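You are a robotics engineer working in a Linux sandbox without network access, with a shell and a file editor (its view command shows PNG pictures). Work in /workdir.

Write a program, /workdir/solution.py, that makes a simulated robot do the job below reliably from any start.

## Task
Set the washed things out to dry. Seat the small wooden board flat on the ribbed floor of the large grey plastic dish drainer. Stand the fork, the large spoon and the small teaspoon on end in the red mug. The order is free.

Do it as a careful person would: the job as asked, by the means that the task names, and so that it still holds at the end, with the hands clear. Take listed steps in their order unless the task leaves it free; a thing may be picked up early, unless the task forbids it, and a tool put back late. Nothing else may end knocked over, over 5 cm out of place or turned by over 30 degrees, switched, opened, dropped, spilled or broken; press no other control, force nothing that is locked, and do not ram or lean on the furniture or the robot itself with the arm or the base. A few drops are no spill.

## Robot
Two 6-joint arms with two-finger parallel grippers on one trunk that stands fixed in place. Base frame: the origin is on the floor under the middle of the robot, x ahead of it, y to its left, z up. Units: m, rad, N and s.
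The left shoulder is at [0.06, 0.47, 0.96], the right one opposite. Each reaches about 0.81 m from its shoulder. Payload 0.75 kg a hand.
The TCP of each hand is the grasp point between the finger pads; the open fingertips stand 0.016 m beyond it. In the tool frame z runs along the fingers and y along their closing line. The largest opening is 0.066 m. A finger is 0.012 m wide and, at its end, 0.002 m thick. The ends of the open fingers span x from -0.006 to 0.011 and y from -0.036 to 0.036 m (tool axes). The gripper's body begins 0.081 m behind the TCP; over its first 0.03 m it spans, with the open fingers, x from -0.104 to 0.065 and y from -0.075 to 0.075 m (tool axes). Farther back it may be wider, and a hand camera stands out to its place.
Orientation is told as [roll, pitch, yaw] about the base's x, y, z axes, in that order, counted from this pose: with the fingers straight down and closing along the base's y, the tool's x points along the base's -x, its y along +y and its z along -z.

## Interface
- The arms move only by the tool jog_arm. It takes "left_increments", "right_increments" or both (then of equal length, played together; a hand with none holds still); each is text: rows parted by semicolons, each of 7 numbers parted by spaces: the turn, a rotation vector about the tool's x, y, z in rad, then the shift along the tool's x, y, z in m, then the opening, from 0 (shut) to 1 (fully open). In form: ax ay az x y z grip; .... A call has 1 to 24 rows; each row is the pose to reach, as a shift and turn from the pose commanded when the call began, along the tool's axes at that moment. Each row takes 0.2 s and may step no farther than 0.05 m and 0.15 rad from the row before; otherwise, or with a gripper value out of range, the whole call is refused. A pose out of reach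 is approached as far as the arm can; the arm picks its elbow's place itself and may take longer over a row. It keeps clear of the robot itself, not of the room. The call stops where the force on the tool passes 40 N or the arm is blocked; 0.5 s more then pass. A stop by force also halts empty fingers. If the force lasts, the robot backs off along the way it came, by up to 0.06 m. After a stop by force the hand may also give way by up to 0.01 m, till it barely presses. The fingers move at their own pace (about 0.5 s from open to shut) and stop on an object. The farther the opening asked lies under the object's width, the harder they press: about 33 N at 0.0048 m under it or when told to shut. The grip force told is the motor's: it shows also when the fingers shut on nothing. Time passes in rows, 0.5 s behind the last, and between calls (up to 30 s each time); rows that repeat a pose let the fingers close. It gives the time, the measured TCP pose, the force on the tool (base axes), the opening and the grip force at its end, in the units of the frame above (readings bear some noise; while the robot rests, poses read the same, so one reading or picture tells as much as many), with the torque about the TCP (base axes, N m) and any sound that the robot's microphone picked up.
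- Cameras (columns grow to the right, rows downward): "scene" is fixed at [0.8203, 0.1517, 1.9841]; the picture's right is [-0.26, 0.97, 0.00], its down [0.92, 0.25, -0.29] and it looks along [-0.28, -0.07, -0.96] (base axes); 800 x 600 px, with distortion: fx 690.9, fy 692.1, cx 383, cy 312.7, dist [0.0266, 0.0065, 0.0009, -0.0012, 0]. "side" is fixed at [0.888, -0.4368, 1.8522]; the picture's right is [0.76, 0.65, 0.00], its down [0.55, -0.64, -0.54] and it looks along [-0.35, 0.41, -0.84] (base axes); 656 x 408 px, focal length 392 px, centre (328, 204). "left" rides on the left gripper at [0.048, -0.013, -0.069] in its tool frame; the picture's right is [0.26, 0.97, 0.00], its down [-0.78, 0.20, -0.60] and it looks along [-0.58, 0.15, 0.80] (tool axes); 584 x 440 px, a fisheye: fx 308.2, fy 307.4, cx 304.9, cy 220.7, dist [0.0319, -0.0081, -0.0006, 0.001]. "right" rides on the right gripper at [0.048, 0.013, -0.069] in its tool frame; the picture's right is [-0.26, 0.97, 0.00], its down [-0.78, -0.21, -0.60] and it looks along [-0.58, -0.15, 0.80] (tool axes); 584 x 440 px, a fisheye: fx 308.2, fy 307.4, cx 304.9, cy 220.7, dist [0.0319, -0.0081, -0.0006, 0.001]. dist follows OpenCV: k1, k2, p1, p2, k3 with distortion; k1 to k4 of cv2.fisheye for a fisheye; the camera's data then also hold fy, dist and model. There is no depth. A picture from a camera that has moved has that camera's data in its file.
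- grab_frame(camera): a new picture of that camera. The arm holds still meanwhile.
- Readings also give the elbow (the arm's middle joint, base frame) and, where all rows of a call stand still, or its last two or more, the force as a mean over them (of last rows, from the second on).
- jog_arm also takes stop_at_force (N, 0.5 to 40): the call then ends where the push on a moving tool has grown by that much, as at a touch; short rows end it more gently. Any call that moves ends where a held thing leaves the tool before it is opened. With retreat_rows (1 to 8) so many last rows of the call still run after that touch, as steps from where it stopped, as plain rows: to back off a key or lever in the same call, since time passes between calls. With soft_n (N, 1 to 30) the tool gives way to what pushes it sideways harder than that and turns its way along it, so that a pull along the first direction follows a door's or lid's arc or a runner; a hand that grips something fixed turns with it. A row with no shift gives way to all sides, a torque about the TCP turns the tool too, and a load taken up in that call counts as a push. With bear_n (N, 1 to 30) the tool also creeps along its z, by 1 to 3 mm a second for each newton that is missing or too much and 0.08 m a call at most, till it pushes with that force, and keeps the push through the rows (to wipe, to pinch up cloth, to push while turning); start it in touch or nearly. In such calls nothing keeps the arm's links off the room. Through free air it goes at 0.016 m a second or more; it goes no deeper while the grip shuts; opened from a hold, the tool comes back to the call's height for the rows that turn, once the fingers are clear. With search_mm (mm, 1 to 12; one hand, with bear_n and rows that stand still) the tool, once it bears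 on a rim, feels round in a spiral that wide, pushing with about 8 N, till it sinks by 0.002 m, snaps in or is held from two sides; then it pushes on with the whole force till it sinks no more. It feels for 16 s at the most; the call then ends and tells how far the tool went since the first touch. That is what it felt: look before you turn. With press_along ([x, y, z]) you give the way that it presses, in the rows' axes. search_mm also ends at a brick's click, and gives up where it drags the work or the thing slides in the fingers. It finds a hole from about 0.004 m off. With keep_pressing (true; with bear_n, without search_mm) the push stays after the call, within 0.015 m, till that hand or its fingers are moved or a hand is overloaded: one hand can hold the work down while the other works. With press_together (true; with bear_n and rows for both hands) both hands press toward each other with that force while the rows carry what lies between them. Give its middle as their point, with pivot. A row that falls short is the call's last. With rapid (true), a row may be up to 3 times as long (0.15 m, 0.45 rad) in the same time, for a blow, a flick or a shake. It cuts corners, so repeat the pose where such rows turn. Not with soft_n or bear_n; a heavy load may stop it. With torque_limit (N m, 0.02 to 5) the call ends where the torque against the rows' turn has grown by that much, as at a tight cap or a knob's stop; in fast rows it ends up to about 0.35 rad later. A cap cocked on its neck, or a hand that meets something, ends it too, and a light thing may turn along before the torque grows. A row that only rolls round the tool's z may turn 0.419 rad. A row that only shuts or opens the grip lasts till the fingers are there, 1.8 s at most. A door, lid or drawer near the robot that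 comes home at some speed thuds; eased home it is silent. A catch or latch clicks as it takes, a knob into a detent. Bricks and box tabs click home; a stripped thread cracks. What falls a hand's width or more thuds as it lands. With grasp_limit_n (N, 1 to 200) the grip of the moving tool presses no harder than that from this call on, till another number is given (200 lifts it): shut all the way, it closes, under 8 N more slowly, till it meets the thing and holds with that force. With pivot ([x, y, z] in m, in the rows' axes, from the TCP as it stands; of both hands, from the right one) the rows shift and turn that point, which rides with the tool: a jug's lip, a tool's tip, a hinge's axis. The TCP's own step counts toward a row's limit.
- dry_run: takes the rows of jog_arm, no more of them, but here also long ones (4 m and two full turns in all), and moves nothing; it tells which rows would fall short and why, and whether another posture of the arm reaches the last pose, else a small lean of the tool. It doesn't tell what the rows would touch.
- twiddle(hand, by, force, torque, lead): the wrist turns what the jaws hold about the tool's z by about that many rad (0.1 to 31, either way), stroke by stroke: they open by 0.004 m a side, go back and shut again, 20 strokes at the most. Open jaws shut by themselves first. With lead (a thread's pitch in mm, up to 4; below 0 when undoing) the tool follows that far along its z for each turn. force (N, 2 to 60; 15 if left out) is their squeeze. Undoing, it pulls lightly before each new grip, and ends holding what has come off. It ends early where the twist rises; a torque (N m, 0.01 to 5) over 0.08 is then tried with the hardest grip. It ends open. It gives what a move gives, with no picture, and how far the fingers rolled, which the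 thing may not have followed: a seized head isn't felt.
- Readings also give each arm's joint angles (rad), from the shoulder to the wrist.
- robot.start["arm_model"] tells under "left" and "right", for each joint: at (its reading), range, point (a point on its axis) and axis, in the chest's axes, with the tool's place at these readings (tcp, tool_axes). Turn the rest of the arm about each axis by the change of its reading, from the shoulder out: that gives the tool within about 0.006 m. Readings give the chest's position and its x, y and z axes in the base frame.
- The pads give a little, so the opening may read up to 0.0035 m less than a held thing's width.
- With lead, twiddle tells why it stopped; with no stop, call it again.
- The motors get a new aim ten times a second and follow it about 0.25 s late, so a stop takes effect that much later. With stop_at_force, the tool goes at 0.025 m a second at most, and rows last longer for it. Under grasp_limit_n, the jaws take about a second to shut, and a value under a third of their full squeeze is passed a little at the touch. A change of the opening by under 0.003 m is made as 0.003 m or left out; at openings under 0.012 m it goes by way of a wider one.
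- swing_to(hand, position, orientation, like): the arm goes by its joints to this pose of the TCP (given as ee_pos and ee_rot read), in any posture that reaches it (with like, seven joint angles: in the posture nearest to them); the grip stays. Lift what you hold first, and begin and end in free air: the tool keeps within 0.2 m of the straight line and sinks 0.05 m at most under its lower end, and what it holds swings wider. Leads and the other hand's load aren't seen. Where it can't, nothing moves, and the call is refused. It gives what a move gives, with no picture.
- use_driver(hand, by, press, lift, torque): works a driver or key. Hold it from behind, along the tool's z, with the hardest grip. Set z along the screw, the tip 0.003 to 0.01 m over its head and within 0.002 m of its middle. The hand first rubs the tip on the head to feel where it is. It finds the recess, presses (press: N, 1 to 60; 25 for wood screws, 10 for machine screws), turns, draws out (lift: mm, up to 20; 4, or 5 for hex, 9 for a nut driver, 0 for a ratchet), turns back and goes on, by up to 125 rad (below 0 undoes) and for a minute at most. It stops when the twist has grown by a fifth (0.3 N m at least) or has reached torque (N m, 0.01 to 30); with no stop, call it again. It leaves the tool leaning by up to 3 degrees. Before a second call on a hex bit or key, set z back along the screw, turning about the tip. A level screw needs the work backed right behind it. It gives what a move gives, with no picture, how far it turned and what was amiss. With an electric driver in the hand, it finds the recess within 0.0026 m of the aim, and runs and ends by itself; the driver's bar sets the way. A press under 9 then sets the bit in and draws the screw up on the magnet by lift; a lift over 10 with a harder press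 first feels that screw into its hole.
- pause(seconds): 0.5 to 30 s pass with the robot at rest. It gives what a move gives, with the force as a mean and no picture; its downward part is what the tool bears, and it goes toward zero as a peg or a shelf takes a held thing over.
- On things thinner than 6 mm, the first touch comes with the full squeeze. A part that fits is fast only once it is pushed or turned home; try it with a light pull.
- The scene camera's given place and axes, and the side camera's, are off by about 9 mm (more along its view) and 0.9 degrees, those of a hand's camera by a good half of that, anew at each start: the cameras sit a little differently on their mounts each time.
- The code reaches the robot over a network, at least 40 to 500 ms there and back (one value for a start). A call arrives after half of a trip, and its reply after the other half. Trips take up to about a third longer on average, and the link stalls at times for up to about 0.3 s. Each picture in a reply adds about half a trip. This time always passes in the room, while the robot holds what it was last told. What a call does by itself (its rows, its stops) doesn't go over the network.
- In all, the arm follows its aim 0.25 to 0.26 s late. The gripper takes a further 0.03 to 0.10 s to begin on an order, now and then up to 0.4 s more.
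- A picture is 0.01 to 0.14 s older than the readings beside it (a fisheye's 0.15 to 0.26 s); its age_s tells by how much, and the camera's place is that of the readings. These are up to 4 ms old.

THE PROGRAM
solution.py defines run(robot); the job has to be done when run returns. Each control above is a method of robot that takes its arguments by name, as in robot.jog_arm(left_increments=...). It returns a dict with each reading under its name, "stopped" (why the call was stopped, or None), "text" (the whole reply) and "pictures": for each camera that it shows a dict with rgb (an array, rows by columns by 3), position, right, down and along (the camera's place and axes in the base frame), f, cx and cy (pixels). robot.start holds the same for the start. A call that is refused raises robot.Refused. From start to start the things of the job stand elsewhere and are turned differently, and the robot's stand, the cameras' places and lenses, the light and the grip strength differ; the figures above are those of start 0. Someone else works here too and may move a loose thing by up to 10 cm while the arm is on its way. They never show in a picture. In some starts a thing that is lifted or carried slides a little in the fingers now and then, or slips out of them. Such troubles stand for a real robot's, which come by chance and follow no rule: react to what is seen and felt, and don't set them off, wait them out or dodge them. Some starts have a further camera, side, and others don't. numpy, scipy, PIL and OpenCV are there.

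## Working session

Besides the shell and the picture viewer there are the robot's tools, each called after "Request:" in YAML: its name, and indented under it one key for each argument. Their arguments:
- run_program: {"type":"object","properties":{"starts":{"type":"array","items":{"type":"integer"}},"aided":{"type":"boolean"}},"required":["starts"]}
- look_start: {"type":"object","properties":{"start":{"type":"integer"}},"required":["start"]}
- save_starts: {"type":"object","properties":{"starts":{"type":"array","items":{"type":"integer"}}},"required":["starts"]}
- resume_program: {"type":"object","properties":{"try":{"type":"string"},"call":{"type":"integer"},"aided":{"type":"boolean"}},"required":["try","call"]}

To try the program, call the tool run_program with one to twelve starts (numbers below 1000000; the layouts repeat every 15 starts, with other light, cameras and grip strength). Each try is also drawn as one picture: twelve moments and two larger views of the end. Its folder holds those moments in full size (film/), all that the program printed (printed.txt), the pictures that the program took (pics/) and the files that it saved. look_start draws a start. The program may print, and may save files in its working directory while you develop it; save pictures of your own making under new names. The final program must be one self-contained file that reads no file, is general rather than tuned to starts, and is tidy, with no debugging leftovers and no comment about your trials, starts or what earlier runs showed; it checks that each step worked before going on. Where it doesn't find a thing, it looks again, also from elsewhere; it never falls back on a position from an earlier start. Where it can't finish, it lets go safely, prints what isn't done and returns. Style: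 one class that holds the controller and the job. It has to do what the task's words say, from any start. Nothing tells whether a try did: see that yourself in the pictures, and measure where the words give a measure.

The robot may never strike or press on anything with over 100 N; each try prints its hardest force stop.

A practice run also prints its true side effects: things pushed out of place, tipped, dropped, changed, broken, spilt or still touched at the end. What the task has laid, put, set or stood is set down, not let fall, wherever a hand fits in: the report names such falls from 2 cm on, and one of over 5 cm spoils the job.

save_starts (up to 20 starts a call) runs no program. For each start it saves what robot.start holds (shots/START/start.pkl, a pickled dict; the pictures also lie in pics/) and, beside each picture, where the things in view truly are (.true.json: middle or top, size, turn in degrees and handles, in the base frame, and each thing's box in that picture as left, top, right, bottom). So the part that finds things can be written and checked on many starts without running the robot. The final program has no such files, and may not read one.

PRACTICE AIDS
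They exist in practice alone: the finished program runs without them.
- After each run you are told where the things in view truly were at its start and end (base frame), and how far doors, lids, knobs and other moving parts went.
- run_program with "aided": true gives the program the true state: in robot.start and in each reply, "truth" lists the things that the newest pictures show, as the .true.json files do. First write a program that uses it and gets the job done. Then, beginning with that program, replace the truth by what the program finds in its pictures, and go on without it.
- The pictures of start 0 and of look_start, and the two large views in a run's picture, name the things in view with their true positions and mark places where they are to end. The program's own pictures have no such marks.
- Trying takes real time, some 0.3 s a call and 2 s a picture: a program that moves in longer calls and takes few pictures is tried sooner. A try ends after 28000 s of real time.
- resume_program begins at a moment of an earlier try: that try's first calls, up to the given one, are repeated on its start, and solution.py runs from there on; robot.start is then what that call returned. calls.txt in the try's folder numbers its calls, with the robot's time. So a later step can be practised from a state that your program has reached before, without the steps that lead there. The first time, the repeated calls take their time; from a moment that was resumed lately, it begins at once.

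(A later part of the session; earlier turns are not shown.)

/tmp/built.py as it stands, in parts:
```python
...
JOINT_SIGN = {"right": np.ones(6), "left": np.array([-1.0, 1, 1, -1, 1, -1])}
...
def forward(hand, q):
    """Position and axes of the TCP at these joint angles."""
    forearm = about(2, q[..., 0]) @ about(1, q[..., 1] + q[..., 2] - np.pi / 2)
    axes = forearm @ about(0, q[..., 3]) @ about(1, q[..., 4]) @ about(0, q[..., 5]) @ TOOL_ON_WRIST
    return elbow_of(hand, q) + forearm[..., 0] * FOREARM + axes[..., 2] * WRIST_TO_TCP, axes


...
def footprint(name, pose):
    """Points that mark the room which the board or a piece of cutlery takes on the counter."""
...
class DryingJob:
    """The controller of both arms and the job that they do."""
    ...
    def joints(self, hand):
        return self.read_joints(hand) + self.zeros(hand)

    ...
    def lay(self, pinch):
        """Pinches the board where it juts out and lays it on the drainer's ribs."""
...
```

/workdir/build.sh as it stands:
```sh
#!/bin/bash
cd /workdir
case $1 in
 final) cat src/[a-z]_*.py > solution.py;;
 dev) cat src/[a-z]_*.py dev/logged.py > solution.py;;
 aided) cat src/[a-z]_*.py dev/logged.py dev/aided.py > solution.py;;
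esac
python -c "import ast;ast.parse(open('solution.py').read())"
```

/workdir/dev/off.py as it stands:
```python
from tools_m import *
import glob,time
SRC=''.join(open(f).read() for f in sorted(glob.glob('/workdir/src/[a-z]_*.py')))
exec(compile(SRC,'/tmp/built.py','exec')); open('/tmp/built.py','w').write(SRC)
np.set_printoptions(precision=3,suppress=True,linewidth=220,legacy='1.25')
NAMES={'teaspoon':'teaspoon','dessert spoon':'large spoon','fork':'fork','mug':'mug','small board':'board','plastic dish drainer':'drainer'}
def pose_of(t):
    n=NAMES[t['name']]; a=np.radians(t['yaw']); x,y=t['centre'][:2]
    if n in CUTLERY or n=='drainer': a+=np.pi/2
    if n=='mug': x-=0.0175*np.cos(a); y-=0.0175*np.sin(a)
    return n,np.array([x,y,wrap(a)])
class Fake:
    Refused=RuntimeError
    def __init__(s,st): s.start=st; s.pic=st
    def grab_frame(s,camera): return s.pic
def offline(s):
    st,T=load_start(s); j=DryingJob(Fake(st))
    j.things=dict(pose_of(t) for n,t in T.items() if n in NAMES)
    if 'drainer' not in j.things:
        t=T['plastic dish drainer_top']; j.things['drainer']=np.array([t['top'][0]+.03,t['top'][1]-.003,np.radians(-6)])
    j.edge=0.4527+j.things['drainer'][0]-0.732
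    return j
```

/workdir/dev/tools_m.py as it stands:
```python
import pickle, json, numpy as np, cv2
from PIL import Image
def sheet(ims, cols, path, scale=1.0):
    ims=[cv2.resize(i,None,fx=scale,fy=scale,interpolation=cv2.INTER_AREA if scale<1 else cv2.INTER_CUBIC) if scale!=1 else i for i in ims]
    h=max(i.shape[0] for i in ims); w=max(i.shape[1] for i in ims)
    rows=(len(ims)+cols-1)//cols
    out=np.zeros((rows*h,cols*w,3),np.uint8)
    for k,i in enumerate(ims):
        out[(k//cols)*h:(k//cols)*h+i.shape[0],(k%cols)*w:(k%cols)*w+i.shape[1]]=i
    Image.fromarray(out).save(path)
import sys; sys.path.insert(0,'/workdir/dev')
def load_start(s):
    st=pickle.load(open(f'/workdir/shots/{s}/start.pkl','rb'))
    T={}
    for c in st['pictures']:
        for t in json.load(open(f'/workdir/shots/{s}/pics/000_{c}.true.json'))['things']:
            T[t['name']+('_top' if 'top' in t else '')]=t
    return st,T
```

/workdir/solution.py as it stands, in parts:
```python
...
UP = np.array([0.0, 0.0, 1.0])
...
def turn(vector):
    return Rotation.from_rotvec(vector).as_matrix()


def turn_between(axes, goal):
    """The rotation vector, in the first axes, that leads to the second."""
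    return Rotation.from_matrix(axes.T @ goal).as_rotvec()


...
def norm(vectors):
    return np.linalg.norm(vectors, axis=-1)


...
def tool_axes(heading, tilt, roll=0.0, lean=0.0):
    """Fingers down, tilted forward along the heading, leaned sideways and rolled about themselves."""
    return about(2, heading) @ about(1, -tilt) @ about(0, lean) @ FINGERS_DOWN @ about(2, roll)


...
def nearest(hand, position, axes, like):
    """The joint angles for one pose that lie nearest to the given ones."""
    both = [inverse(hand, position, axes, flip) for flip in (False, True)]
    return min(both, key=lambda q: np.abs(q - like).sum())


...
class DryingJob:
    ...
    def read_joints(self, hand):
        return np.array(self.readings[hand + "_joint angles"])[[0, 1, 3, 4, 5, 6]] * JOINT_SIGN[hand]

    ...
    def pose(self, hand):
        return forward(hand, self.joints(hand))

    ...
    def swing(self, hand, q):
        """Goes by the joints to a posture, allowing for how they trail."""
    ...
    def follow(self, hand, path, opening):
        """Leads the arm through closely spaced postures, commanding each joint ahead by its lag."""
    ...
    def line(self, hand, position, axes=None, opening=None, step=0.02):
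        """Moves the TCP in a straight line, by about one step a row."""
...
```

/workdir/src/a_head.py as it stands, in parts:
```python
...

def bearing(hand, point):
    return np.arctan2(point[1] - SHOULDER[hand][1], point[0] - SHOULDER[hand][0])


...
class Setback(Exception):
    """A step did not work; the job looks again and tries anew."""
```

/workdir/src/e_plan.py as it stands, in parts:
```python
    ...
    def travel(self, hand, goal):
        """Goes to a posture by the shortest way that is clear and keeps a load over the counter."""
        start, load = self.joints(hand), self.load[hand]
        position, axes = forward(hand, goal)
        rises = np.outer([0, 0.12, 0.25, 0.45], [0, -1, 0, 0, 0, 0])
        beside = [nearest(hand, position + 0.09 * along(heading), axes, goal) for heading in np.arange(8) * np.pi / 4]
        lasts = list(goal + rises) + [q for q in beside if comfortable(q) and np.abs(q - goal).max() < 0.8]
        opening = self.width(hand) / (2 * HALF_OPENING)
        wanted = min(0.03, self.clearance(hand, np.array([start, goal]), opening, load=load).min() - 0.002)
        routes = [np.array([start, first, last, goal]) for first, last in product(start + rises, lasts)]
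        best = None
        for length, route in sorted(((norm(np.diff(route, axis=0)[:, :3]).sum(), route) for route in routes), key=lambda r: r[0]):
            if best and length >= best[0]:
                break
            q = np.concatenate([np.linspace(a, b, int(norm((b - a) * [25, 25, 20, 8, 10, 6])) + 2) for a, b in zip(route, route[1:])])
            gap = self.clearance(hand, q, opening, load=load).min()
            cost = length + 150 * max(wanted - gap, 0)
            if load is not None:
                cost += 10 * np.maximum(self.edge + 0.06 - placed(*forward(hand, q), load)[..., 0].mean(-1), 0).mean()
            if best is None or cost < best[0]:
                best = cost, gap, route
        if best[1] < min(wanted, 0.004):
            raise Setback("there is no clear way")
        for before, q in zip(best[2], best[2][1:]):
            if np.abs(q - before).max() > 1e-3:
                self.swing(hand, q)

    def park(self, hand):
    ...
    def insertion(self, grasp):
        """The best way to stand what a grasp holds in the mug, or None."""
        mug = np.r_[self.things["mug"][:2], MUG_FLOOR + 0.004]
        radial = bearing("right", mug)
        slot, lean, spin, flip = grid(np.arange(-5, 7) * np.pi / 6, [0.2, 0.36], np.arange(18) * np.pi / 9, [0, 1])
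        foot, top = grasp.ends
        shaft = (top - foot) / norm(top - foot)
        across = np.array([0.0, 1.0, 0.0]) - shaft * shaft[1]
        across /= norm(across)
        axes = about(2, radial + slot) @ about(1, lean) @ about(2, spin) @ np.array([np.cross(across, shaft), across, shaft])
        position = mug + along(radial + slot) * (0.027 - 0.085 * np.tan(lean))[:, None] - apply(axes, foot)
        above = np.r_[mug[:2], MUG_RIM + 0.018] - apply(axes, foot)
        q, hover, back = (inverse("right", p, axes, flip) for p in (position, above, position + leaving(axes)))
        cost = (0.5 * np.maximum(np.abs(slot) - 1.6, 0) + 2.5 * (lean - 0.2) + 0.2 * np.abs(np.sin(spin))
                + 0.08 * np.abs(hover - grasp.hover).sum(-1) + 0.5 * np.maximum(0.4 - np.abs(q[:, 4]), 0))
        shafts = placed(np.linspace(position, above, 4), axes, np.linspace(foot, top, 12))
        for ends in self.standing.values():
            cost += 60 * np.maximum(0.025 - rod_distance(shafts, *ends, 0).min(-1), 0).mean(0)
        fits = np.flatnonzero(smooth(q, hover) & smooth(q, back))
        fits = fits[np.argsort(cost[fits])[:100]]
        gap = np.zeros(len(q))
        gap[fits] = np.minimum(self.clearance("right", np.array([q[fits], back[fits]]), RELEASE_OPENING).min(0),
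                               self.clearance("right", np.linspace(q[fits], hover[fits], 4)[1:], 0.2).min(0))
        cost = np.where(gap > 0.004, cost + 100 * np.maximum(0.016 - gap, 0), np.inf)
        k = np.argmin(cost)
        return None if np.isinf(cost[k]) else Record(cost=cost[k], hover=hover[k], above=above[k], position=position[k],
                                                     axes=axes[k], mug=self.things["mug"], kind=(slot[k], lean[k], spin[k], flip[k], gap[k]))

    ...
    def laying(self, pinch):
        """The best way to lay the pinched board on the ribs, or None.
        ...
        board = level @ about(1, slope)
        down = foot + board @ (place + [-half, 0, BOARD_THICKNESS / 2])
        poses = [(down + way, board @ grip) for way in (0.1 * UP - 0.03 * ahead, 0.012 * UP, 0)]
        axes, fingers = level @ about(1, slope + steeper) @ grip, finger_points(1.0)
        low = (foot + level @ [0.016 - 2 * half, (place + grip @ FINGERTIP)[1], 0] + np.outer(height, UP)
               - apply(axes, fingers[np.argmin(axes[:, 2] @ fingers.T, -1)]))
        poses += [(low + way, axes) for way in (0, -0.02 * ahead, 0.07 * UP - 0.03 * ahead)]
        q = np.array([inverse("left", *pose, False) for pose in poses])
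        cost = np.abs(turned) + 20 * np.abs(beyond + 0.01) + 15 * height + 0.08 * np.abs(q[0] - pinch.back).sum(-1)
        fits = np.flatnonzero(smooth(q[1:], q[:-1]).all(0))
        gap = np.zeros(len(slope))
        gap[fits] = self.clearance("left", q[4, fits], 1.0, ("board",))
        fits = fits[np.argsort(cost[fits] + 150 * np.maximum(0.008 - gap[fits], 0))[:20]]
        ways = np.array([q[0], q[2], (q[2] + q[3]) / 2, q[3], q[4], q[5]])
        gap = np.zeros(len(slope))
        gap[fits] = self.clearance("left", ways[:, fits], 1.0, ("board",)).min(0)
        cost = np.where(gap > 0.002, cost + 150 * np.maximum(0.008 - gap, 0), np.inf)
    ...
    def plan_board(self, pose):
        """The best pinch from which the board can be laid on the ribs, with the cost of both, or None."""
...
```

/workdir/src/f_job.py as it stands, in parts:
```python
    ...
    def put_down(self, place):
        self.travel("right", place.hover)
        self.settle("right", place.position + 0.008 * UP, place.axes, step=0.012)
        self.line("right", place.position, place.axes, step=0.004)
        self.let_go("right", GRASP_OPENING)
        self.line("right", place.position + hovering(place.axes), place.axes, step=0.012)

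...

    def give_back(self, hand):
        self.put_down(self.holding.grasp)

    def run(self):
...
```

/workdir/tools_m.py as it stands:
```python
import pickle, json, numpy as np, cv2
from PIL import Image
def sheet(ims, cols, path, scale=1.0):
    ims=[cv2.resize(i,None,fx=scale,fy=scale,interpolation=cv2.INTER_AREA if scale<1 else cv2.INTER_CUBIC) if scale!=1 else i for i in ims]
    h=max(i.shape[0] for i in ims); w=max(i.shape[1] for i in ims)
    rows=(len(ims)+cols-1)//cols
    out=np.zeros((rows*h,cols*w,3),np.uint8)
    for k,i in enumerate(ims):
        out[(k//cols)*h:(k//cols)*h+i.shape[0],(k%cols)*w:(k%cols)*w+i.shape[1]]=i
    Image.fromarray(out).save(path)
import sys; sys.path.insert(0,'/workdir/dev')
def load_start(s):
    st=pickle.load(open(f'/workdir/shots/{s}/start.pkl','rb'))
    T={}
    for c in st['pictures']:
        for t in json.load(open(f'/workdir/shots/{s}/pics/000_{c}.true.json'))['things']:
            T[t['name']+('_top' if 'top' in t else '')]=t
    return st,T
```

View /workdir/runs/013_start0/film.png

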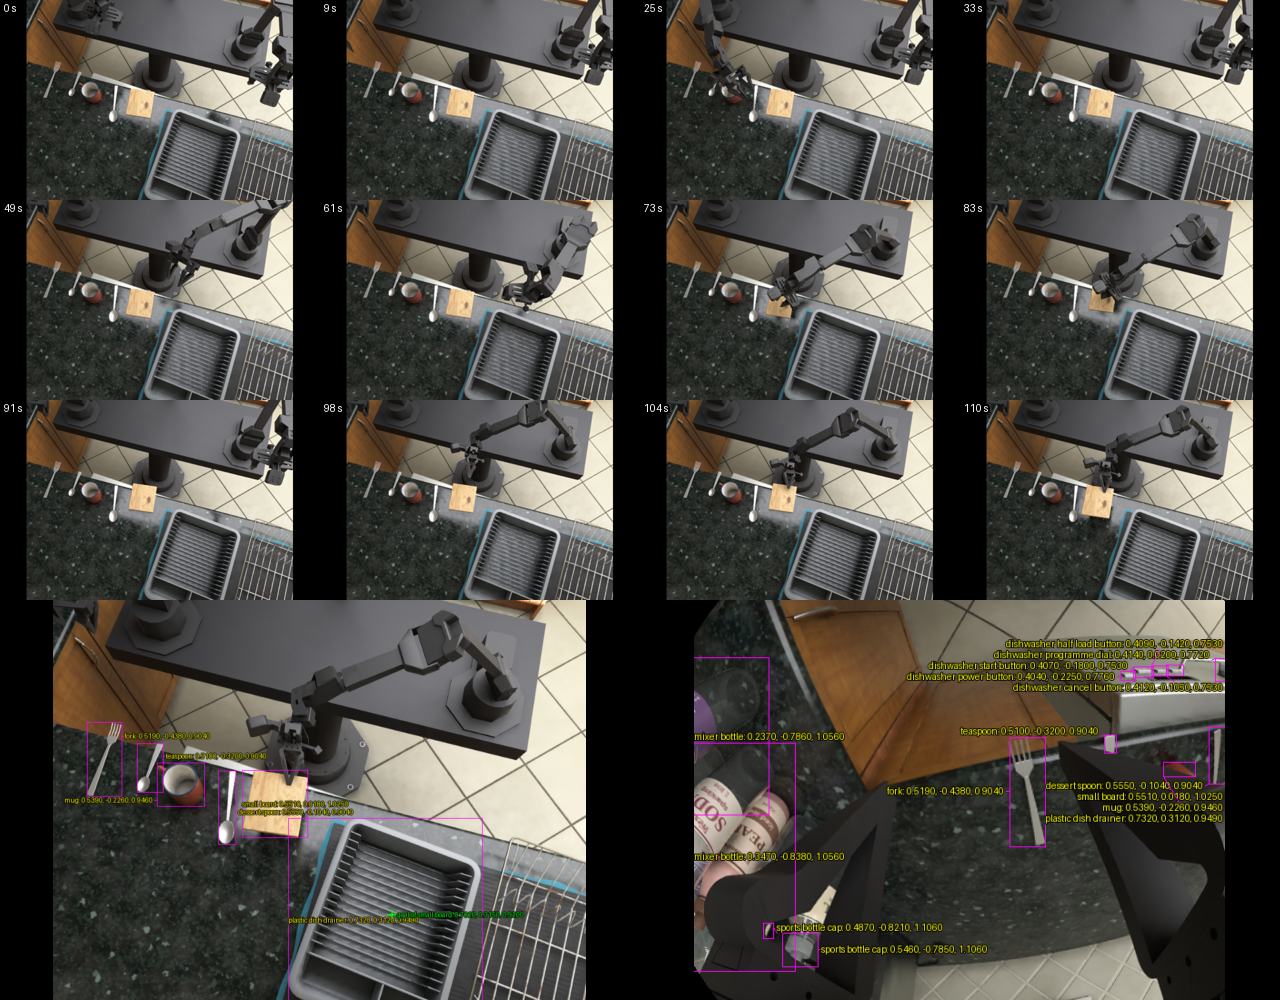

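```bash
cd /workdir; cat >> dev/off.py <<'E'
def load_run(n):
    d=glob.glob('/workdir/runs/%03d_*'%n)[0]; L=pickle.load(open(d+'/log.pkl','rb'))
    for v in L['views']: v.rgb=cv2.imdecode(v.rgb,1)
    return L
def at(L,k):
    "a job object as it stood after call k"
    while 'left_ee_pos' not in L['log'][k][2] or L['log'][k][0]=='grab_frame': k-=1
    j=DryingJob(Fake(L['log'][k][2])); j.errors=L['errors']
    v=[v for v in L['views'] if v.n<=k+1][-1]; j.things=dict(v.things); j.edge=v.edge; j.standing=dict(v.standing)
    return j
E
cat > t_.py <<'E'
import tools_m
from off import *
L=load_run(13)
j=at(L,62); 
pinch=j.plan_board(j.things['board']); lay=j.laying(pinch); print(lay.kind)
j.load['left']=(footprint("board", pinch.pose)[::4] - pinch.position) @ pinch.axes
del j.things['board']
q0=j.joints('left'); print(q0,lay.entry)
j.swing=lambda h,q: print('swing',q)
j.travel('left',lay.entry)
for q in np.linspace(q0,lay.entry,9): p,a=forward('left',q); print(p,a[:,2],a[:,1])
for k,(c,a,r,t) in enumerate(L['log']):
    if c=='swing_to': 
        h=a['hand']; print(k,h,round(r['t'],1),(np.array(r[h+'_joint angles'])-a['like'])[[0,1,3,4,5,6]]*JOINT_SIGN[h])
E
python t_.py
```

```text
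(-0.4, -0.01, 0.8, 0.3, 0.028, 0.008671521174955649)
[-1.106  0.72   1.259 -1.447 -1.255  2.737] [-0.086  0.456  0.932 -0.333  1.053  2.05 ]
swing [-0.086  0.456  0.932 -0.333  1.053  2.05 ]
[0.491 0.032 1.024] [ 0.992  0.126 -0.015] [ 0.018 -0.019  1.   ]
[0.55  0.027 1.059] [ 0.998 -0.06   0.016] [-0.012  0.069  0.998]
[0.597 0.032 1.092] [ 0.972 -0.233  0.037] [-0.012  0.108  0.994]
[0.633 0.051 1.118] [ 0.924 -0.382  0.021] [0.016 0.093 0.996]
[0.659 0.083 1.133] [ 0.868 -0.494 -0.049] [0.072 0.029 0.997]
[0.677 0.13  1.137] [ 0.814 -0.554 -0.174] [ 0.159 -0.075  0.984]
[0.685 0.193 1.132] [ 0.762 -0.549 -0.344] [ 0.282 -0.196  0.939]
[0.681 0.271 1.122] [ 0.7   -0.473 -0.534] [ 0.442 -0.3    0.845]
[0.661 0.362 1.114] [ 0.61  -0.337 -0.717] [ 0.628 -0.347  0.697]
1 right 1.9 [ 0.007  0.026 -0.004 -0.003  0.007  0.003]
2 left 3.2 [ 0.     0.031 -0.007 -0.001  0.007  0.001]
4 right 5.7 [-0.004  0.005  0.012  0.006  0.009 -0.   ]
6 right 9.1 [ 0.003  0.008  0.009 -0.009 -0.002  0.008]
8 right 12.4 [-0.002  0.033 -0.005 -0.012  0.006 -0.002]
10 right 16.6 [-0.004  0.003  0.012  0.007  0.004 -0.005]
11 right 17.9 [-0.005  0.002  0.014  0.012 -0.006 -0.01 ]
13 right 20.6 [-0.005  0.005  0.018  0.    -0.004 -0.   ]
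15 right 24.6 [ 0.004  0.006  0.017 -0.006  0.005 -0.002]
16 right 25.8 [ 0.003  0.008  0.015 -0.005 -0.004  0.003]
18 right 29.1 [ 0.003  0.048  0.007  0.    -0.004 -0.009]
20 right 33.2 [-0.003  0.025 -0.002  0.004 -0.003  0.004]
21 left 35.5 [ 0.004  0.009  0.009 -0.013  0.011  0.01 ]
23 left 40.5 [ 0.002  0.033 -0.    -0.003 -0.001 -0.009]
25 left 44.9 [-0.002  0.004  0.019  0.007 -0.005  0.002]
27 left 49.0 [ 0.002  0.04  -0.004 -0.006  0.009  0.002]
29 left 53.3 [-0.004  0.005  0.011  0.015  0.009 -0.008]
30 left 54.5 [-0.006  0.004  0.017  0.013 -0.006 -0.011]
32 left 57.8 [ 0.002  0.017  0.005  0.01   0.002 -0.015]
34 left 61.3 [-0.003  0.005  0.014  0.002 -0.005 -0.   ]
36 left 65.6 [-0.003  0.026 -0.004 -0.003 -0.002  0.005]
38 left 69.2 [0.    0.009 0.013 0.002 0.012 0.001]
39 left 70.4 [-0.002  0.008  0.006 -0.001  0.     0.002]
47 left 84.5 [-0.     0.023  0.004 -0.002  0.003 -0.   ]
50 left 89.0 [-0.     0.052  0.002 -0.001  0.008 -0.   ]
51 left 91.0 [-0.003  0.026 -0.002  0.002 -0.008 -0.002]
54 left 98.1 [ 0.003  0.006  0.012  0.     0.01  -0.001]
55 left 99.3 [ 0.001  0.006  0.005 -0.009  0.003  0.008]
```

```bash
cd /workdir; grep -n swing runs/011*/calls.txt; cat src/[a-z]_*.py > solution.py; cat >> solution.py <<'E'

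np.set_printoptions(precision=3,suppress=True,linewidth=220,legacy='1.25')
def run(robot):
    j=DryingJob(robot); j.errors[3]=np.array([ 1.028,0.044,0.109,-1.7,1.383,3.061])/57.3
    q0=j.joints('left'); q1=np.array([-0.086,0.456,0.932,-0.333,1.053,2.05])
    def tr(tag,q):
        try: j.swing('left',q); print(tag,'ok',j.pose('left')[0]); return True
        except Setback as e: print(tag,'no',forward('left',q)[0],str(e)[22:60]); return False
    for sh in (1,.9,.75,.5,.25,.05):
        if tr(sh,q0+(q1-q0)*sh): break
    else:
        p,a=j.pose('left'); j.command['left']=j.read_joints('left'); j.opening['left']=0; j.line('left',p+0.05*UP)
        print(j.pose('left')[0])
    for up in (0,.05,.1,.2,.3):
        if tr(('up',up),q1-[0,up,0,0,0,0]): break
    tr('end',q1)
E
```

```text
1:1 0.9 s swing_to
20:20 40.1 s swing_to
```

Request:
resume_program:
  try: "013_start0"
  call: 62
  aided: true

```text
start 0: the program ran to its end; ended at 116 s after 10 calls; force stops 0; side effects: sandwich board is still touched; picture: runs/014_start0/film.png
truly, at the start (base frame, m): small board middle [0.521, 0.016, 0.904], turned 6.0 degrees; plastic dish drainer top [0.702, 0.315, 0.92], turned -96.0 degrees; teaspoon middle [0.51, -0.32, 0.904], turned -90.0 degrees; fork middle [0.519, -0.438, 0.904], turned 92.0 degrees; dessert spoon middle [0.555, -0.104, 0.904], turned -78.0 degrees; mug middle [0.539, -0.226, 0.946], turned -109.0 degrees; dishwasher power button middle [0.404, -0.225, 0.776], slid to -0.0 (shut 0.0, open 0.003); dishwasher start button middle [0.407, -0.18, 0.753], slid to -0.0 (shut 0.0, open 0.003); dishwasher half load button middle [0.409, -0.142, 0.753], slid to -0.0 (shut 0.0, open 0.003); dishwasher cancel button middle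 [0.412, -0.105, 0.753], slid to -0.0 (shut 0.0, open 0.003); plastic dish drainer middle [0.732, 0.312, 0.949], turned -96.0 degrees; draining mat middle [0.755, 0.46, 0.906], turned -92.0 degrees; drip towel middle [0.755, 0.46, 0.902], turned -92.0 degrees; wire dish rack middle [0.732, 0.668, 0.948], turned -96.0 degrees; dishwasher programme dial middle [0.414, 0.02, 0.772], turned to -0.0 degrees (shut 0.0, open 120.0)
truly, at the end (base frame, m): small board middle [0.703, 0.032, 1.121], turned -30.0 degrees; plastic dish drainer top [0.702, 0.315, 0.92], turned -96.0 degrees; teaspoon middle [0.51, -0.32, 0.904], turned -90.0 degrees; fork middle [0.519, -0.438, 0.904], turned 92.0 degrees; dessert spoon middle [0.555, -0.104, 0.904], turned -78.0 degrees; plastic dish drainer middle [0.732, 0.312, 0.949], turned -96.0 degrees; mixer bottle middle [0.237, -0.786, 1.056], turned -140.0 degrees; mug middle [0.539, -0.226, 0.946], turned -109.0 degrees; mixer bottle middle [0.347, -0.838, 1.056], turned -152.0 degrees; sports bottle cap middle [0.546, -0.785, 1.106], turned 150.0 degrees; sports bottle cap middle [0.487, -0.821, 1.106], turned -145.0 degrees; drink bottle cap middle [0.426, -0.858, 1.127], turned -150.0 degrees; sports bottle middle [0.08, -0.76, 1.001], turned -170.0 degrees; sports bottle middle [0.546, -0.785, 1.001], turned 150.0 degrees; sports bottle middle [0.487, -0.821, 1.001], turned -145.0 degrees; drink bottle middle [0.426, -0.858, 1.011], turned -150.0 degrees
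truly, parts that move: dishwasher power button slides from 0 (shut) to 3 (open) mm: -0 at the start, -0 to -0 on the way, -0 at the end; dishwasher start button slides from 0 (shut) to 3 (open) mm: -0 at the start, -0 to -0 on the way, -0 at the end; dishwasher half load button slides from 0 (shut) to 3 (open) mm: -0 at the start, -0 to -0 on the way, -0 at the end; dishwasher cancel button slides from 0 (shut) to 3 (open) mm: -0 at the start, -0 to -0 on the way, -0 at the end; dishwasher programme dial turns from 0 (shut) to 120 (open) degrees: -0 at the start, -0 to -0 on the way, -0 at the end
1 no [0.661 0.361 1.114] it found no way there; nothing moved
0.9 no [0.678 0.288 1.12 ] it found no way there; nothing moved
0.75 no [0.685 0.193 1.131] it found no way there; nothing moved
0.5 ok [0.661 0.081 1.121]
('up', 0) no [0.661 0.361 1.114] it found no way there; nothing moved
('up', 0.05) no [0.653 0.362 1.144] it found no way there; nothing moved
('up', 0.1) no [0.643 0.363 1.174] it found no way there; nothing moved
('up', 0.2) no [0.618 0.365 1.232] it found no way there; nothing moved
('up', 0.3) no [0.589 0.367 1.287] it found no way there; nothing moved
end no [0.661 0.361 1.114] it found no way there; nothing moved
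```

```bash
cd /workdir; for r in runs/00[5-9]* runs/010*; do echo $r; grep -c swing $r/calls.txt; done; grep -n "swing" runs/008*/solution.py | head; cat src/[a-z]_*.py > solution.py; cat >> solution.py <<'E'

np.set_printoptions(precision=3,suppress=True,linewidth=220,legacy='1.25')
def run(robot):
    j=DryingJob(robot); j.errors[3]=np.array([ 1.028,0.044,0.109,-1.7,1.383,3.061])/57.3
    q0=j.joints('left'); q1=np.array([-0.086,0.456,0.932,-0.333,1.053,2.05])
    def tr(tag,q):
        t=np.degrees(np.arccos(forward('left',q)[1][2,1]))
        try: j.swing('left',q); print(tag,'ok',j.pose('left')[0],round(t),j.joints('left')); return True
        except Setback as e: print(tag,'no',forward('left',q)[0],round(t)); return False
    p=np.array([.64,.36,1.12]); lv=tool_axes(-.19,np.pi/2,np.pi/2)
    q=nearest('left',np.array([.7,.36,1.2]),lv,q1); print(q)
    tr('level',q)
    for a in (.8,.6,.5,.4,.3,.2,.4,.5,.6,.7,.8):
        tr(a,nearest('left',np.array([.66,.36,1.15]),tool_axes(-.19,np.pi/2-a,np.pi/2),q1))
E
```

```text
runs/005_start0
3
runs/006_start0
1
runs/007_start0
1
runs/008_start0
2
runs/009_start0
1
runs/010_start0
5
86:    def swing(s,h,q):
89:        s.call('swing_to',hand=h,position=p.tolist(),orientation=euler(R),like=list(map(float,q7(h,c)))); s.cmd[h]=c
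91:        if h not in s.cmd: s.swing(h,s.q(h))
```

Request:
resume_program:
  try: "013_start0"
  call: 62
  aided: true

```text
start 0: the program ran to its end; ended at 114 s after 12 calls; force stops 0; side effects: sandwich board is still touched; picture: runs/015_start0/film.png
truly, at the start (base frame, m): small board middle [0.521, 0.016, 0.904], turned 6.0 degrees; plastic dish drainer top [0.702, 0.315, 0.92], turned -96.0 degrees; teaspoon middle [0.51, -0.32, 0.904], turned -90.0 degrees; fork middle [0.519, -0.438, 0.904], turned 92.0 degrees; dessert spoon middle [0.555, -0.104, 0.904], turned -78.0 degrees; mug middle [0.539, -0.226, 0.946], turned -109.0 degrees; dishwasher power button middle [0.404, -0.225, 0.776], slid to -0.0 (shut 0.0, open 0.003); dishwasher start button middle [0.407, -0.18, 0.753], slid to -0.0 (shut 0.0, open 0.003); dishwasher half load button middle [0.409, -0.142, 0.753], slid to -0.0 (shut 0.0, open 0.003); dishwasher cancel button middle [0.412, -0.105, 0.753], slid to -0.0 (shut 0.0, open 0.003); plastic dish drainer middle [0.732, 0.312, 0.949], turned -96.0 degrees; draining mat middle [0.755, 0.46, 0.906], turned -92.0 degrees; drip towel middle [0.755, 0.46, 0.902], turned -92.0 degrees; wire dish rack middle [0.732, 0.668, 0.948], turned -96.0 degrees; dishwasher programme dial middle [0.414, 0.02, 0.772], turned to -0.0 degrees (shut 0.0, open 120.0)
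truly, at the end (base frame, m): small board middle [0.552, 0.018, 1.028], turned 6.0 degrees; plastic dish drainer top [0.702, 0.315, 0.92], turned -96.0 degrees; teaspoon middle [0.51, -0.32, 0.904], turned -90.0 degrees; fork middle [0.519, -0.438, 0.904], turned 92.0 degrees; dessert spoon middle [0.555, -0.104, 0.904], turned -78.0 degrees; mug middle [0.539, -0.226, 0.946], turned -109.0 degrees; dishwasher programme dial middle [0.414, 0.02, 0.772], turned to -0.0 degrees (shut 0.0, open 120.0); dishwasher cancel button middle [0.412, -0.105, 0.753], slid to -0.0 (shut 0.0, open 0.003); dishwasher half load button middle [0.409, -0.142, 0.753], slid to -0.0 (shut 0.0, open 0.003); mixer bottle middle [0.237, -0.786, 1.056], turned -140.0 degrees; dishwasher start button middle [0.407, -0.18, 0.753], slid to -0.0 (shut 0.0, open 0.003); dishwasher power button middle [0.404, -0.225, 0.776], slid to -0.0 (shut 0.0, open 0.003); plastic dish drainer middle [0.732, 0.312, 0.949], turned -96.0 degrees; mixer bottle middle [0.347, -0.838, 1.056], turned -152.0 degrees; sports bottle cap middle [0.546, -0.785, 1.106], turned 150.0 degrees; sports bottle cap middle [0.487, -0.821, 1.106], turned -145.0 degrees
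truly, parts that move: dishwasher power button slides from 0 (shut) to 3 (open) mm: -0 at the start, -0 to -0 on the way, -0 at the end; dishwasher start button slides from 0 (shut) to 3 (open) mm: -0 at the start, -0 to -0 on the way, -0 at the end; dishwasher half load button slides from 0 (shut) to 3 (open) mm: -0 at the start, -0 to -0 on the way, -0 at the end; dishwasher cancel button slides from 0 (shut) to 3 (open) mm: -0 at the start, -0 to -0 on the way, -0 at the end; dishwasher programme dial turns from 0 (shut) to 120 (open) degrees: -0 at the start, -0 to -0 on the way, -0 at the end
[-0.161  0.317  1.341  0.315 -0.092  1.257]
level no [0.7  0.36 1.2 ] 0
0.8 no [0.66 0.36 1.15] 46
0.6 no [0.66 0.36 1.15] 34
0.5 no [0.66 0.36 1.15] 29
0.4 no [0.66 0.36 1.15] 23
0.3 no [0.66 0.36 1.15] 17
0.2 no [0.66 0.36 1.15] 11
0.4 no [0.66 0.36 1.15] 23
0.5 no [0.66 0.36 1.15] 29
0.6 no [0.66 0.36 1.15] 34
0.7 no [0.66 0.36 1.15] 40
0.8 no [0.66 0.36 1.15] 46
```

```bash
cd /workdir; cat > t_.py <<'E'
import tools_m
from off import *
q0=np.array([-1.106,0.72,1.259,-1.447,-1.255,2.737]); q1=np.array([-0.161,0.317,1.341,0.315,-0.092,1.257])
for q in np.linspace(q0,q1,9): p,a=forward('left',q); print(p,np.degrees(np.arccos(a[2,1])))
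E
python t_.py; cat src/[a-z]_*.py > solution.py; cat >> solution.py <<'E'

np.set_printoptions(precision=3,suppress=True,linewidth=220,legacy='1.25')
def run(robot):
    j=DryingJob(robot); j.errors[3]=np.array([ 1.028,0.044,0.109,-1.7,1.383,3.061])/57.3
    q0=j.joints('left')
    def tr(tag,q):
        t=np.degrees(np.arccos(forward('left',q)[1][2,1]))
        try: j.swing('left',q); print(tag,'ok',j.pose('left')[0],round(t),j.joints('left')); return True
        except Setback as e: print(tag,'no',forward('left',q)[0],round(t)); return False
    p,a=forward('left',q0)
    q=nearest('left',p+0.12*UP,a,q0); tr('up',q)
    q=q+[.9,0,0,0,0,0]; tr('waist',q)
    for r in (1.0,.6,.4,.3,.2,.1):
        if tr(('roll',r),q-[0,0,0,0,0,r]): break
    for k in range(6):
        tr('more',j.joints('left')-[0,0,0,0,0,r])
E
```

```text
[0.491 0.032 1.024] 1.4831841890324804
[0.541 0.047 1.074] 9.217812794683757
[0.581 0.068 1.119] 16.527207087493164
[0.613 0.095 1.155] 20.255086005187835
[0.639 0.128 1.181] 20.516870163597908
[0.661 0.169 1.196] 17.780173224147752
[0.679 0.22  1.202] 12.807258117765478
[0.693 0.284 1.202] 6.544839532576627
[0.7  0.36 1.2 ] 0.01690955358964101
```

Request:
resume_program:
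  try: "013_start0"
  call: 62
  aided: true

```text
start 0: the program ran to its end; ended at 124 s after 9 calls; force stops 0; side effects: sandwich board is still touched; picture: runs/016_start0/film.png
truly, at the start (base frame, m): small board middle [0.521, 0.016, 0.904], turned 6.0 degrees; plastic dish drainer top [0.702, 0.315, 0.92], turned -96.0 degrees; teaspoon middle [0.51, -0.32, 0.904], turned -90.0 degrees; fork middle [0.519, -0.438, 0.904], turned 92.0 degrees; dessert spoon middle [0.555, -0.104, 0.904], turned -78.0 degrees; mug middle [0.539, -0.226, 0.946], turned -109.0 degrees; dishwasher power button middle [0.404, -0.225, 0.776], slid to -0.0 (shut 0.0, open 0.003); dishwasher start button middle [0.407, -0.18, 0.753], slid to -0.0 (shut 0.0, open 0.003); dishwasher half load button middle [0.409, -0.142, 0.753], slid to -0.0 (shut 0.0, open 0.003); dishwasher cancel button middle [0.412, -0.105, 0.753], slid to -0.0 (shut 0.0, open 0.003); plastic dish drainer middle [0.732, 0.312, 0.949], turned -96.0 degrees; draining mat middle [0.755, 0.46, 0.906], turned -92.0 degrees; drip towel middle [0.755, 0.46, 0.902], turned -92.0 degrees; wire dish rack middle [0.732, 0.668, 0.948], turned -96.0 degrees; dishwasher programme dial middle [0.414, 0.02, 0.772], turned to -0.0 degrees (shut 0.0, open 120.0)
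truly, at the end (base frame, m): small board middle [0.715, 0.578, 1.134], turned 62.0 degrees; plastic dish drainer top [0.702, 0.315, 0.92], turned -96.0 degrees; teaspoon middle [0.51, -0.32, 0.904], turned -90.0 degrees; fork middle [0.519, -0.438, 0.904], turned 92.0 degrees; dessert spoon middle [0.555, -0.104, 0.904], turned -78.0 degrees; wire dish rack middle [0.732, 0.668, 0.948], turned -96.0 degrees; draining mat middle [0.755, 0.46, 0.906], turned -92.0 degrees; drip towel middle [0.755, 0.46, 0.902], turned -92.0 degrees; plastic dish drainer middle [0.732, 0.312, 0.949], turned -96.0 degrees; mixer bottle middle [0.237, -0.786, 1.056], turned -140.0 degrees; mixer bottle middle [0.347, -0.838, 1.056], turned -152.0 degrees; sports bottle cap middle [0.546, -0.785, 1.106], turned 150.0 degrees; sports bottle cap middle [0.487, -0.821, 1.106], turned -145.0 degrees; mug middle [0.539, -0.226, 0.946], turned -109.0 degrees; drink bottle cap middle [0.426, -0.858, 1.127], turned -150.0 degrees; sports bottle middle [0.08, -0.76, 1.001], turned -170.0 degrees
truly, parts that move: dishwasher power button slides from 0 (shut) to 3 (open) mm: -0 at the start, -0 to -0 on the way, -0 at the end; dishwasher start button slides from 0 (shut) to 3 (open) mm: -0 at the start, -0 to -0 on the way, -0 at the end; dishwasher half load button slides from 0 (shut) to 3 (open) mm: -0 at the start, -0 to -0 on the way, -0 at the end; dishwasher cancel button slides from 0 (shut) to 3 (open) mm: -0 at the start, -0 to -0 on the way, -0 at the end; dishwasher programme dial turns from 0 (shut) to 120 (open) degrees: -0 at the start, -0 to -0 on the way, -0 at the end
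up ok [0.492 0.032 1.136] 1 [-1.104  0.607  1.074 -1.552 -1.229  3.067]
waist ok [0.669 0.535 1.149] 1 [-0.207  0.591  1.061 -1.557 -1.229  3.072]
('roll', 1.0) ok [0.67  0.536 1.145] 56 [-0.205  0.594  1.065 -1.559 -1.229  2.072]
more ok [0.67  0.536 1.143] 114 [-0.205  0.596  1.065 -1.566 -1.229  1.069]
more ok [0.67  0.536 1.142] 171 [-0.205  0.596  1.063 -1.571 -1.229  0.063]
more ok [0.67  0.536 1.14 ] 131 [-0.205  0.596  1.065 -1.578 -1.229 -0.937]
more ok [0.67  0.536 1.14 ] 74 [-0.205  0.596  1.065 -1.582 -1.229 -1.944]
more ok [0.669 0.536 1.138] 16 [-0.205  0.596  1.065 -1.589 -1.231 -2.942]
more no [0.669 0.536 1.138] 41
```

```bash
cd /workdir; cat src/[a-z]_*.py > solution.py; cat >> solution.py <<'E'

np.set_printoptions(precision=3,suppress=True,linewidth=220,legacy='1.25')
def run(robot):
    j=DryingJob(robot); j.errors[3]=np.array([ 1.028,0.044,0.109,-1.7,1.383,3.061])/57.3; j.opening['left']=0
    def tr(tag,q):
        q=np.array(q,float); a=j.joints('left'); P,A=forward('left',np.linspace(a,q,21))
        r=turn_between(A[0],A[-1]); dev=max(norm(turn_between(A[0]@turn(r*k/20),A[k])) for k in range(21))
        tl=np.degrees(np.arccos(np.clip(A[:,2,:]@A[0,2,:],-1,1)))
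        s='dev %.0f tiltmax %.0f tiltend %.0f'%(dev*57.3,tl.max(),tl[-1])
        try: j.swing('left',q); print(tag,'ok',s,j.joints('left')-q); return True
        except Setback as e: print(tag,'NO',s); return False
    tr('up',[-1.1,.3,1.2,-1.447,-1.255,2.737])
    tr('a',[-.6,.2,1.2,-.9,-.3,2.4])
    tr('cross',[-.6,.2,1.2,-.9,.3,2.4])
    tr('a',[-.6,.2,1.2,-.9,-.1,2.4])
    tr('cross',[-.6,.2,1.2,-.9,.1,2.4])
    tr('b',[-.6,.2,1.2,-.9,-1,2.4])
    tr('dev',[-.6,.2,1.2,.3,-1,1.6])
    tr('dev2',[-.6,.2,1.2,-1.8,-1,2.9])
    tr('dev3',[-.6,.2,1.2,1.2,-1,.5])
    tr('c',[-.6,.2,1.2,-.9,-.5,2.4])
    a=j.joints('left'); b=np.array([-.6,.2,1.2,-.9,.5,2.4])
    j.follow('left',list(np.linspace(a,b,12)[1:]),0); print(j.joints('left'))
    tr('end',[-0.086,0.456,0.932,-0.333,1.053,2.05])
E
```

```text
(no output)
```

Request:
resume_program:
  try: "013_start0"
  call: 62
  aided: true

```text
start 0: the program ran to its end; ended at 127 s after 12 calls; force stops 0; side effects: sandwich board is still touched; picture: runs/017_start0/film.png
truly, at the start (base frame, m): small board middle [0.521, 0.016, 0.904], turned 6.0 degrees; plastic dish drainer top [0.702, 0.315, 0.92], turned -96.0 degrees; teaspoon middle [0.51, -0.32, 0.904], turned -90.0 degrees; fork middle [0.519, -0.438, 0.904], turned 92.0 degrees; dessert spoon middle [0.555, -0.104, 0.904], turned -78.0 degrees; mug middle [0.539, -0.226, 0.946], turned -109.0 degrees; dishwasher power button middle [0.404, -0.225, 0.776], slid to -0.0 (shut 0.0, open 0.003); dishwasher start button middle [0.407, -0.18, 0.753], slid to -0.0 (shut 0.0, open 0.003); dishwasher half load button middle [0.409, -0.142, 0.753], slid to -0.0 (shut 0.0, open 0.003); dishwasher cancel button middle [0.412,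 -0.105, 0.753], slid to -0.0 (shut 0.0, open 0.003); plastic dish drainer middle [0.732, 0.312, 0.949], turned -96.0 degrees; draining mat middle [0.755, 0.46, 0.906], turned -92.0 degrees; drip towel middle [0.755, 0.46, 0.902], turned -92.0 degrees; wire dish rack middle [0.732, 0.668, 0.948], turned -96.0 degrees; dishwasher programme dial middle [0.414, 0.02, 0.772], turned to -0.0 degrees (shut 0.0, open 120.0)
truly, at the end (base frame, m): small board middle [0.686, 0.328, 1.078], turned -32.0 degrees; plastic dish drainer top [0.702, 0.315, 0.92], turned -96.0 degrees; teaspoon middle [0.51, -0.32, 0.904], turned -90.0 degrees; fork middle [0.519, -0.438, 0.904], turned 92.0 degrees; dessert spoon middle [0.555, -0.104, 0.904], turned -78.0 degrees; plastic dish drainer middle [0.732, 0.312, 0.949], turned -96.0 degrees; draining mat middle [0.755, 0.46, 0.906], turned -92.0 degrees; drip towel middle [0.755, 0.46, 0.902], turned -92.0 degrees; mixer bottle middle [0.237, -0.786, 1.056], turned -140.0 degrees; wire dish rack middle [0.732, 0.668, 0.948], turned -96.0 degrees; mixer bottle middle [0.347, -0.838, 1.056], turned -152.0 degrees; sports bottle cap middle [0.546, -0.785, 1.106], turned 150.0 degrees; sports bottle cap middle [0.487, -0.821, 1.106], turned -145.0 degrees; mug middle [0.539, -0.226, 0.946], turned -109.0 degrees; drink bottle cap middle [0.426, -0.858, 1.127], turned -150.0 degrees; sports bottle middle [0.08, -0.76, 1.001], turned -170.0 degrees
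truly, parts that move: dishwasher power button slides from 0 (shut) to 3 (open) mm: -0 at the start, -0 to -0 on the way, -0 at the end; dishwasher start button slides from 0 (shut) to 3 (open) mm: -0 at the start, -0 to -0 on the way, -0 at the end; dishwasher half load button slides from 0 (shut) to 3 (open) mm: -0 at the start, -0 to -0 on the way, -0 at the end; dishwasher cancel button slides from 0 (shut) to 3 (open) mm: -0 at the start, -0 to -0 on the way, -0 at the end; dishwasher programme dial turns from 0 (shut) to 120 (open) degrees: -0 at the start, -0 to -0 on the way, -0 at the end
up ok dev 0 tiltmax 27 tiltend 27 [ 0.001  0.003  0.001 -0.009 -0.004  0.009]
a ok dev 7 tiltmax 20 tiltend 20 [-0.005  0.007 -0.013 -0.029 -0.002  0.028]
cross ok dev 0 tiltmax 22 tiltend 22 [-0.     0.005 -0.001  0.02  -0.004 -0.012]
a ok dev 0 tiltmax 15 tiltend 15 [-0.     0.005  0.001  0.025  0.005 -0.02 ]
cross ok dev 0 tiltmax 7 tiltend 7 [-0.     0.005  0.001 -0.003 -0.003  0.006]
b NO dev 0 tiltmax 39 tiltend 39
dev NO dev 15 tiltmax 65 tiltend 65
dev2 NO dev 11 tiltmax 28 tiltend 28
dev3 NO dev 29 tiltmax 39 tiltend 33
c ok dev 0 tiltmax 22 tiltend 22 [-0.     0.003 -0.001 -0.001  0.002 -0.003]
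[-0.598  0.202  1.199 -0.896  0.509  2.402]
end ok dev 4 tiltmax 37 tiltend 37 [-0.001 -0.003  0.011  0.001 -0.011  0.001]
```

```bash
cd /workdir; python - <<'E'
s=open('src/e_plan.py').read()
s=s.replace('''        for before, q in zip(best[2], best[2][1:]):
            if np.abs(q - before).max() > 1e-3:
                self.swing(hand, q)
''','''        legs = [(a, b) for a, b in zip(best[2], best[2][1:]) if np.abs(b - a).max() > 1e-3]
        if load is None:
            for _, q in legs:
                self.swing(hand, q)
        elif legs:
            self.follow(hand, np.concatenate([paced(hand, a, b) for a, b in legs]), self.opening[hand])
        if np.abs(self.joints(hand) - goal).max() > 0.3:
            raise Setback("the arm has come to another posture")
''')
s=s.replace('''+ 0.08 * np.abs(hover - grasp.hover).sum(-1) + 0.5 * np.maximum(0.4 - np.abs(q[:, 4]), 0))''','''+ effort(grasp.hover, hover) + 0.5 * np.maximum(0.4 - np.abs(q[:, 4]), 0))''')
s=s.replace('''+ 0.08 * np.abs(q[0] - pinch.back).sum(-1)''','''+ effort(pinch.back, q[0])''')
open('src/e_plan.py','w').write(s)
s=open('src/a_head.py').read()
s=s.replace('''def bearing(hand, point):''','''def effort(q, other):
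    """The cost of carrying a thing from one posture to another; straightening the wrist on the way counts extra."""
    return 0.08 * np.abs(q - other).sum(-1) + 0.4 * (q[..., 4] * other[..., 4] < 0)


def paced(hand, q, goal):
    """Postures from one to another, each about a row's length after the one before."""
    positions, axes = forward(hand, np.linspace(q, goal, 21))
    turns = [norm(turn_between(a, b)) for a, b in zip(axes, axes[1:])]
    rows = 20 * max(norm(np.diff(positions, axis=0)).max() / 0.035, max(turns) / 0.12, np.abs(goal - q).max() / 3)
    return np.linspace(q, goal, int(rows) + 2)[1:]


def bearing(hand, point):''')
open('src/a_head.py','w').write(s)
s=open('src/f_job.py').read()
s=s.replace('''    def give_back(self, hand):
        self.put_down(self.holding.grasp)
''','''    def give_back(self, hand):
        raise RuntimeError("give back")
''')
open('src/f_job.py','w').write(s)
E
./build.sh aided
```

```text
(no output)
```

Request:
run_program:
  starts: [0]
  aided: true

```text
start 0: the program ran to its end; ended at 356 s after 207 calls; force stops 0; side effects: none; picture: runs/018_start0/film.png
truly, at the start (base frame, m): small board middle [0.521, 0.016, 0.904], turned 6.0 degrees; plastic dish drainer top [0.702, 0.315, 0.92], turned -96.0 degrees; teaspoon middle [0.51, -0.32, 0.904], turned -90.0 degrees; fork middle [0.519, -0.438, 0.904], turned 92.0 degrees; dessert spoon middle [0.555, -0.104, 0.904], turned -78.0 degrees; mug middle [0.539, -0.226, 0.946], turned -109.0 degrees; dishwasher power button middle [0.404, -0.225, 0.776], slid to -0.0 (shut 0.0, open 0.003); dishwasher start button middle [0.407, -0.18, 0.753], slid to -0.0 (shut 0.0, open 0.003); dishwasher half load button middle [0.409, -0.142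, 0.753], slid to -0.0 (shut 0.0, open 0.003); dishwasher cancel button middle [0.412, -0.105, 0.753], slid to -0.0 (shut 0.0, open 0.003); plastic dish drainer middle [0.732, 0.312, 0.949], turned -96.0 degrees; draining mat middle [0.755, 0.46, 0.906], turned -92.0 degrees; drip towel middle [0.755, 0.46, 0.902], turned -92.0 degrees; wire dish rack middle [0.732, 0.668, 0.948], turned -96.0 degrees; dishwasher programme dial middle [0.414, 0.02, 0.772], turned to -0.0 degrees (shut 0.0, open 120.0)
truly, at the end (base frame, m): small board middle [0.742, 0.32, 0.924], turned -6.0 degrees; plastic dish drainer top [0.702, 0.315, 0.92], turned -96.0 degrees; teaspoon middle [0.562, -0.188, 0.973], turned 145.0 degrees; mug top [0.546, -0.21, 0.905], turned -109.0 degrees; fork middle [0.548, -0.243, 1.002], turned 180.0 degrees; dessert spoon middle [0.549, -0.18, 0.99], turned -5.0 degrees; mixer bottle middle [0.237, -0.786, 1.056], turned -140.0 degrees; mixer bottle middle [0.347, -0.838, 1.056], turned -152.0 degrees; sports bottle cap middle [0.546, -0.785, 1.106], turned 150.0 degrees; sports bottle cap middle [0.487, -0.821, 1.106], turned -145.0 degrees; mug middle [0.54, -0.226, 0.946], turned -109.0 degrees; drink bottle cap middle [0.426, -0.858, 1.127], turned -150.0 degrees; sports bottle middle [0.08, -0.76, 1.001], turned -170.0 degrees; sports bottle middle [0.546, -0.785, 1.001], turned 150.0 degrees; sports bottle middle [0.487, -0.821, 1.001], turned -145.0 degrees; drink bottle middle [0.426, -0.858, 1.011], turned -150.0 degrees
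truly, parts that move: dishwasher power button slides from 0 (shut) to 3 (open) mm: -0 at the start, -0 to -0 on the way, -0 at the end; dishwasher start button slides from 0 (shut) to 3 (open) mm: -0 at the start, -0 to -0 on the way, -0 at the end; dishwasher half load button slides from 0 (shut) to 3 (open) mm: -0 at the start, -0 to -0 on the way, -0 at the end; dishwasher cancel button slides from 0 (shut) to 3 (open) mm: -0 at the start, -0 to -0 on the way, -0 at the end; dishwasher programme dial turns from 0 (shut) to 120 (open) degrees: -0 at the start, -0 to -0 on the way, -0 at the end
Trying anew: the large spoon has moved
```

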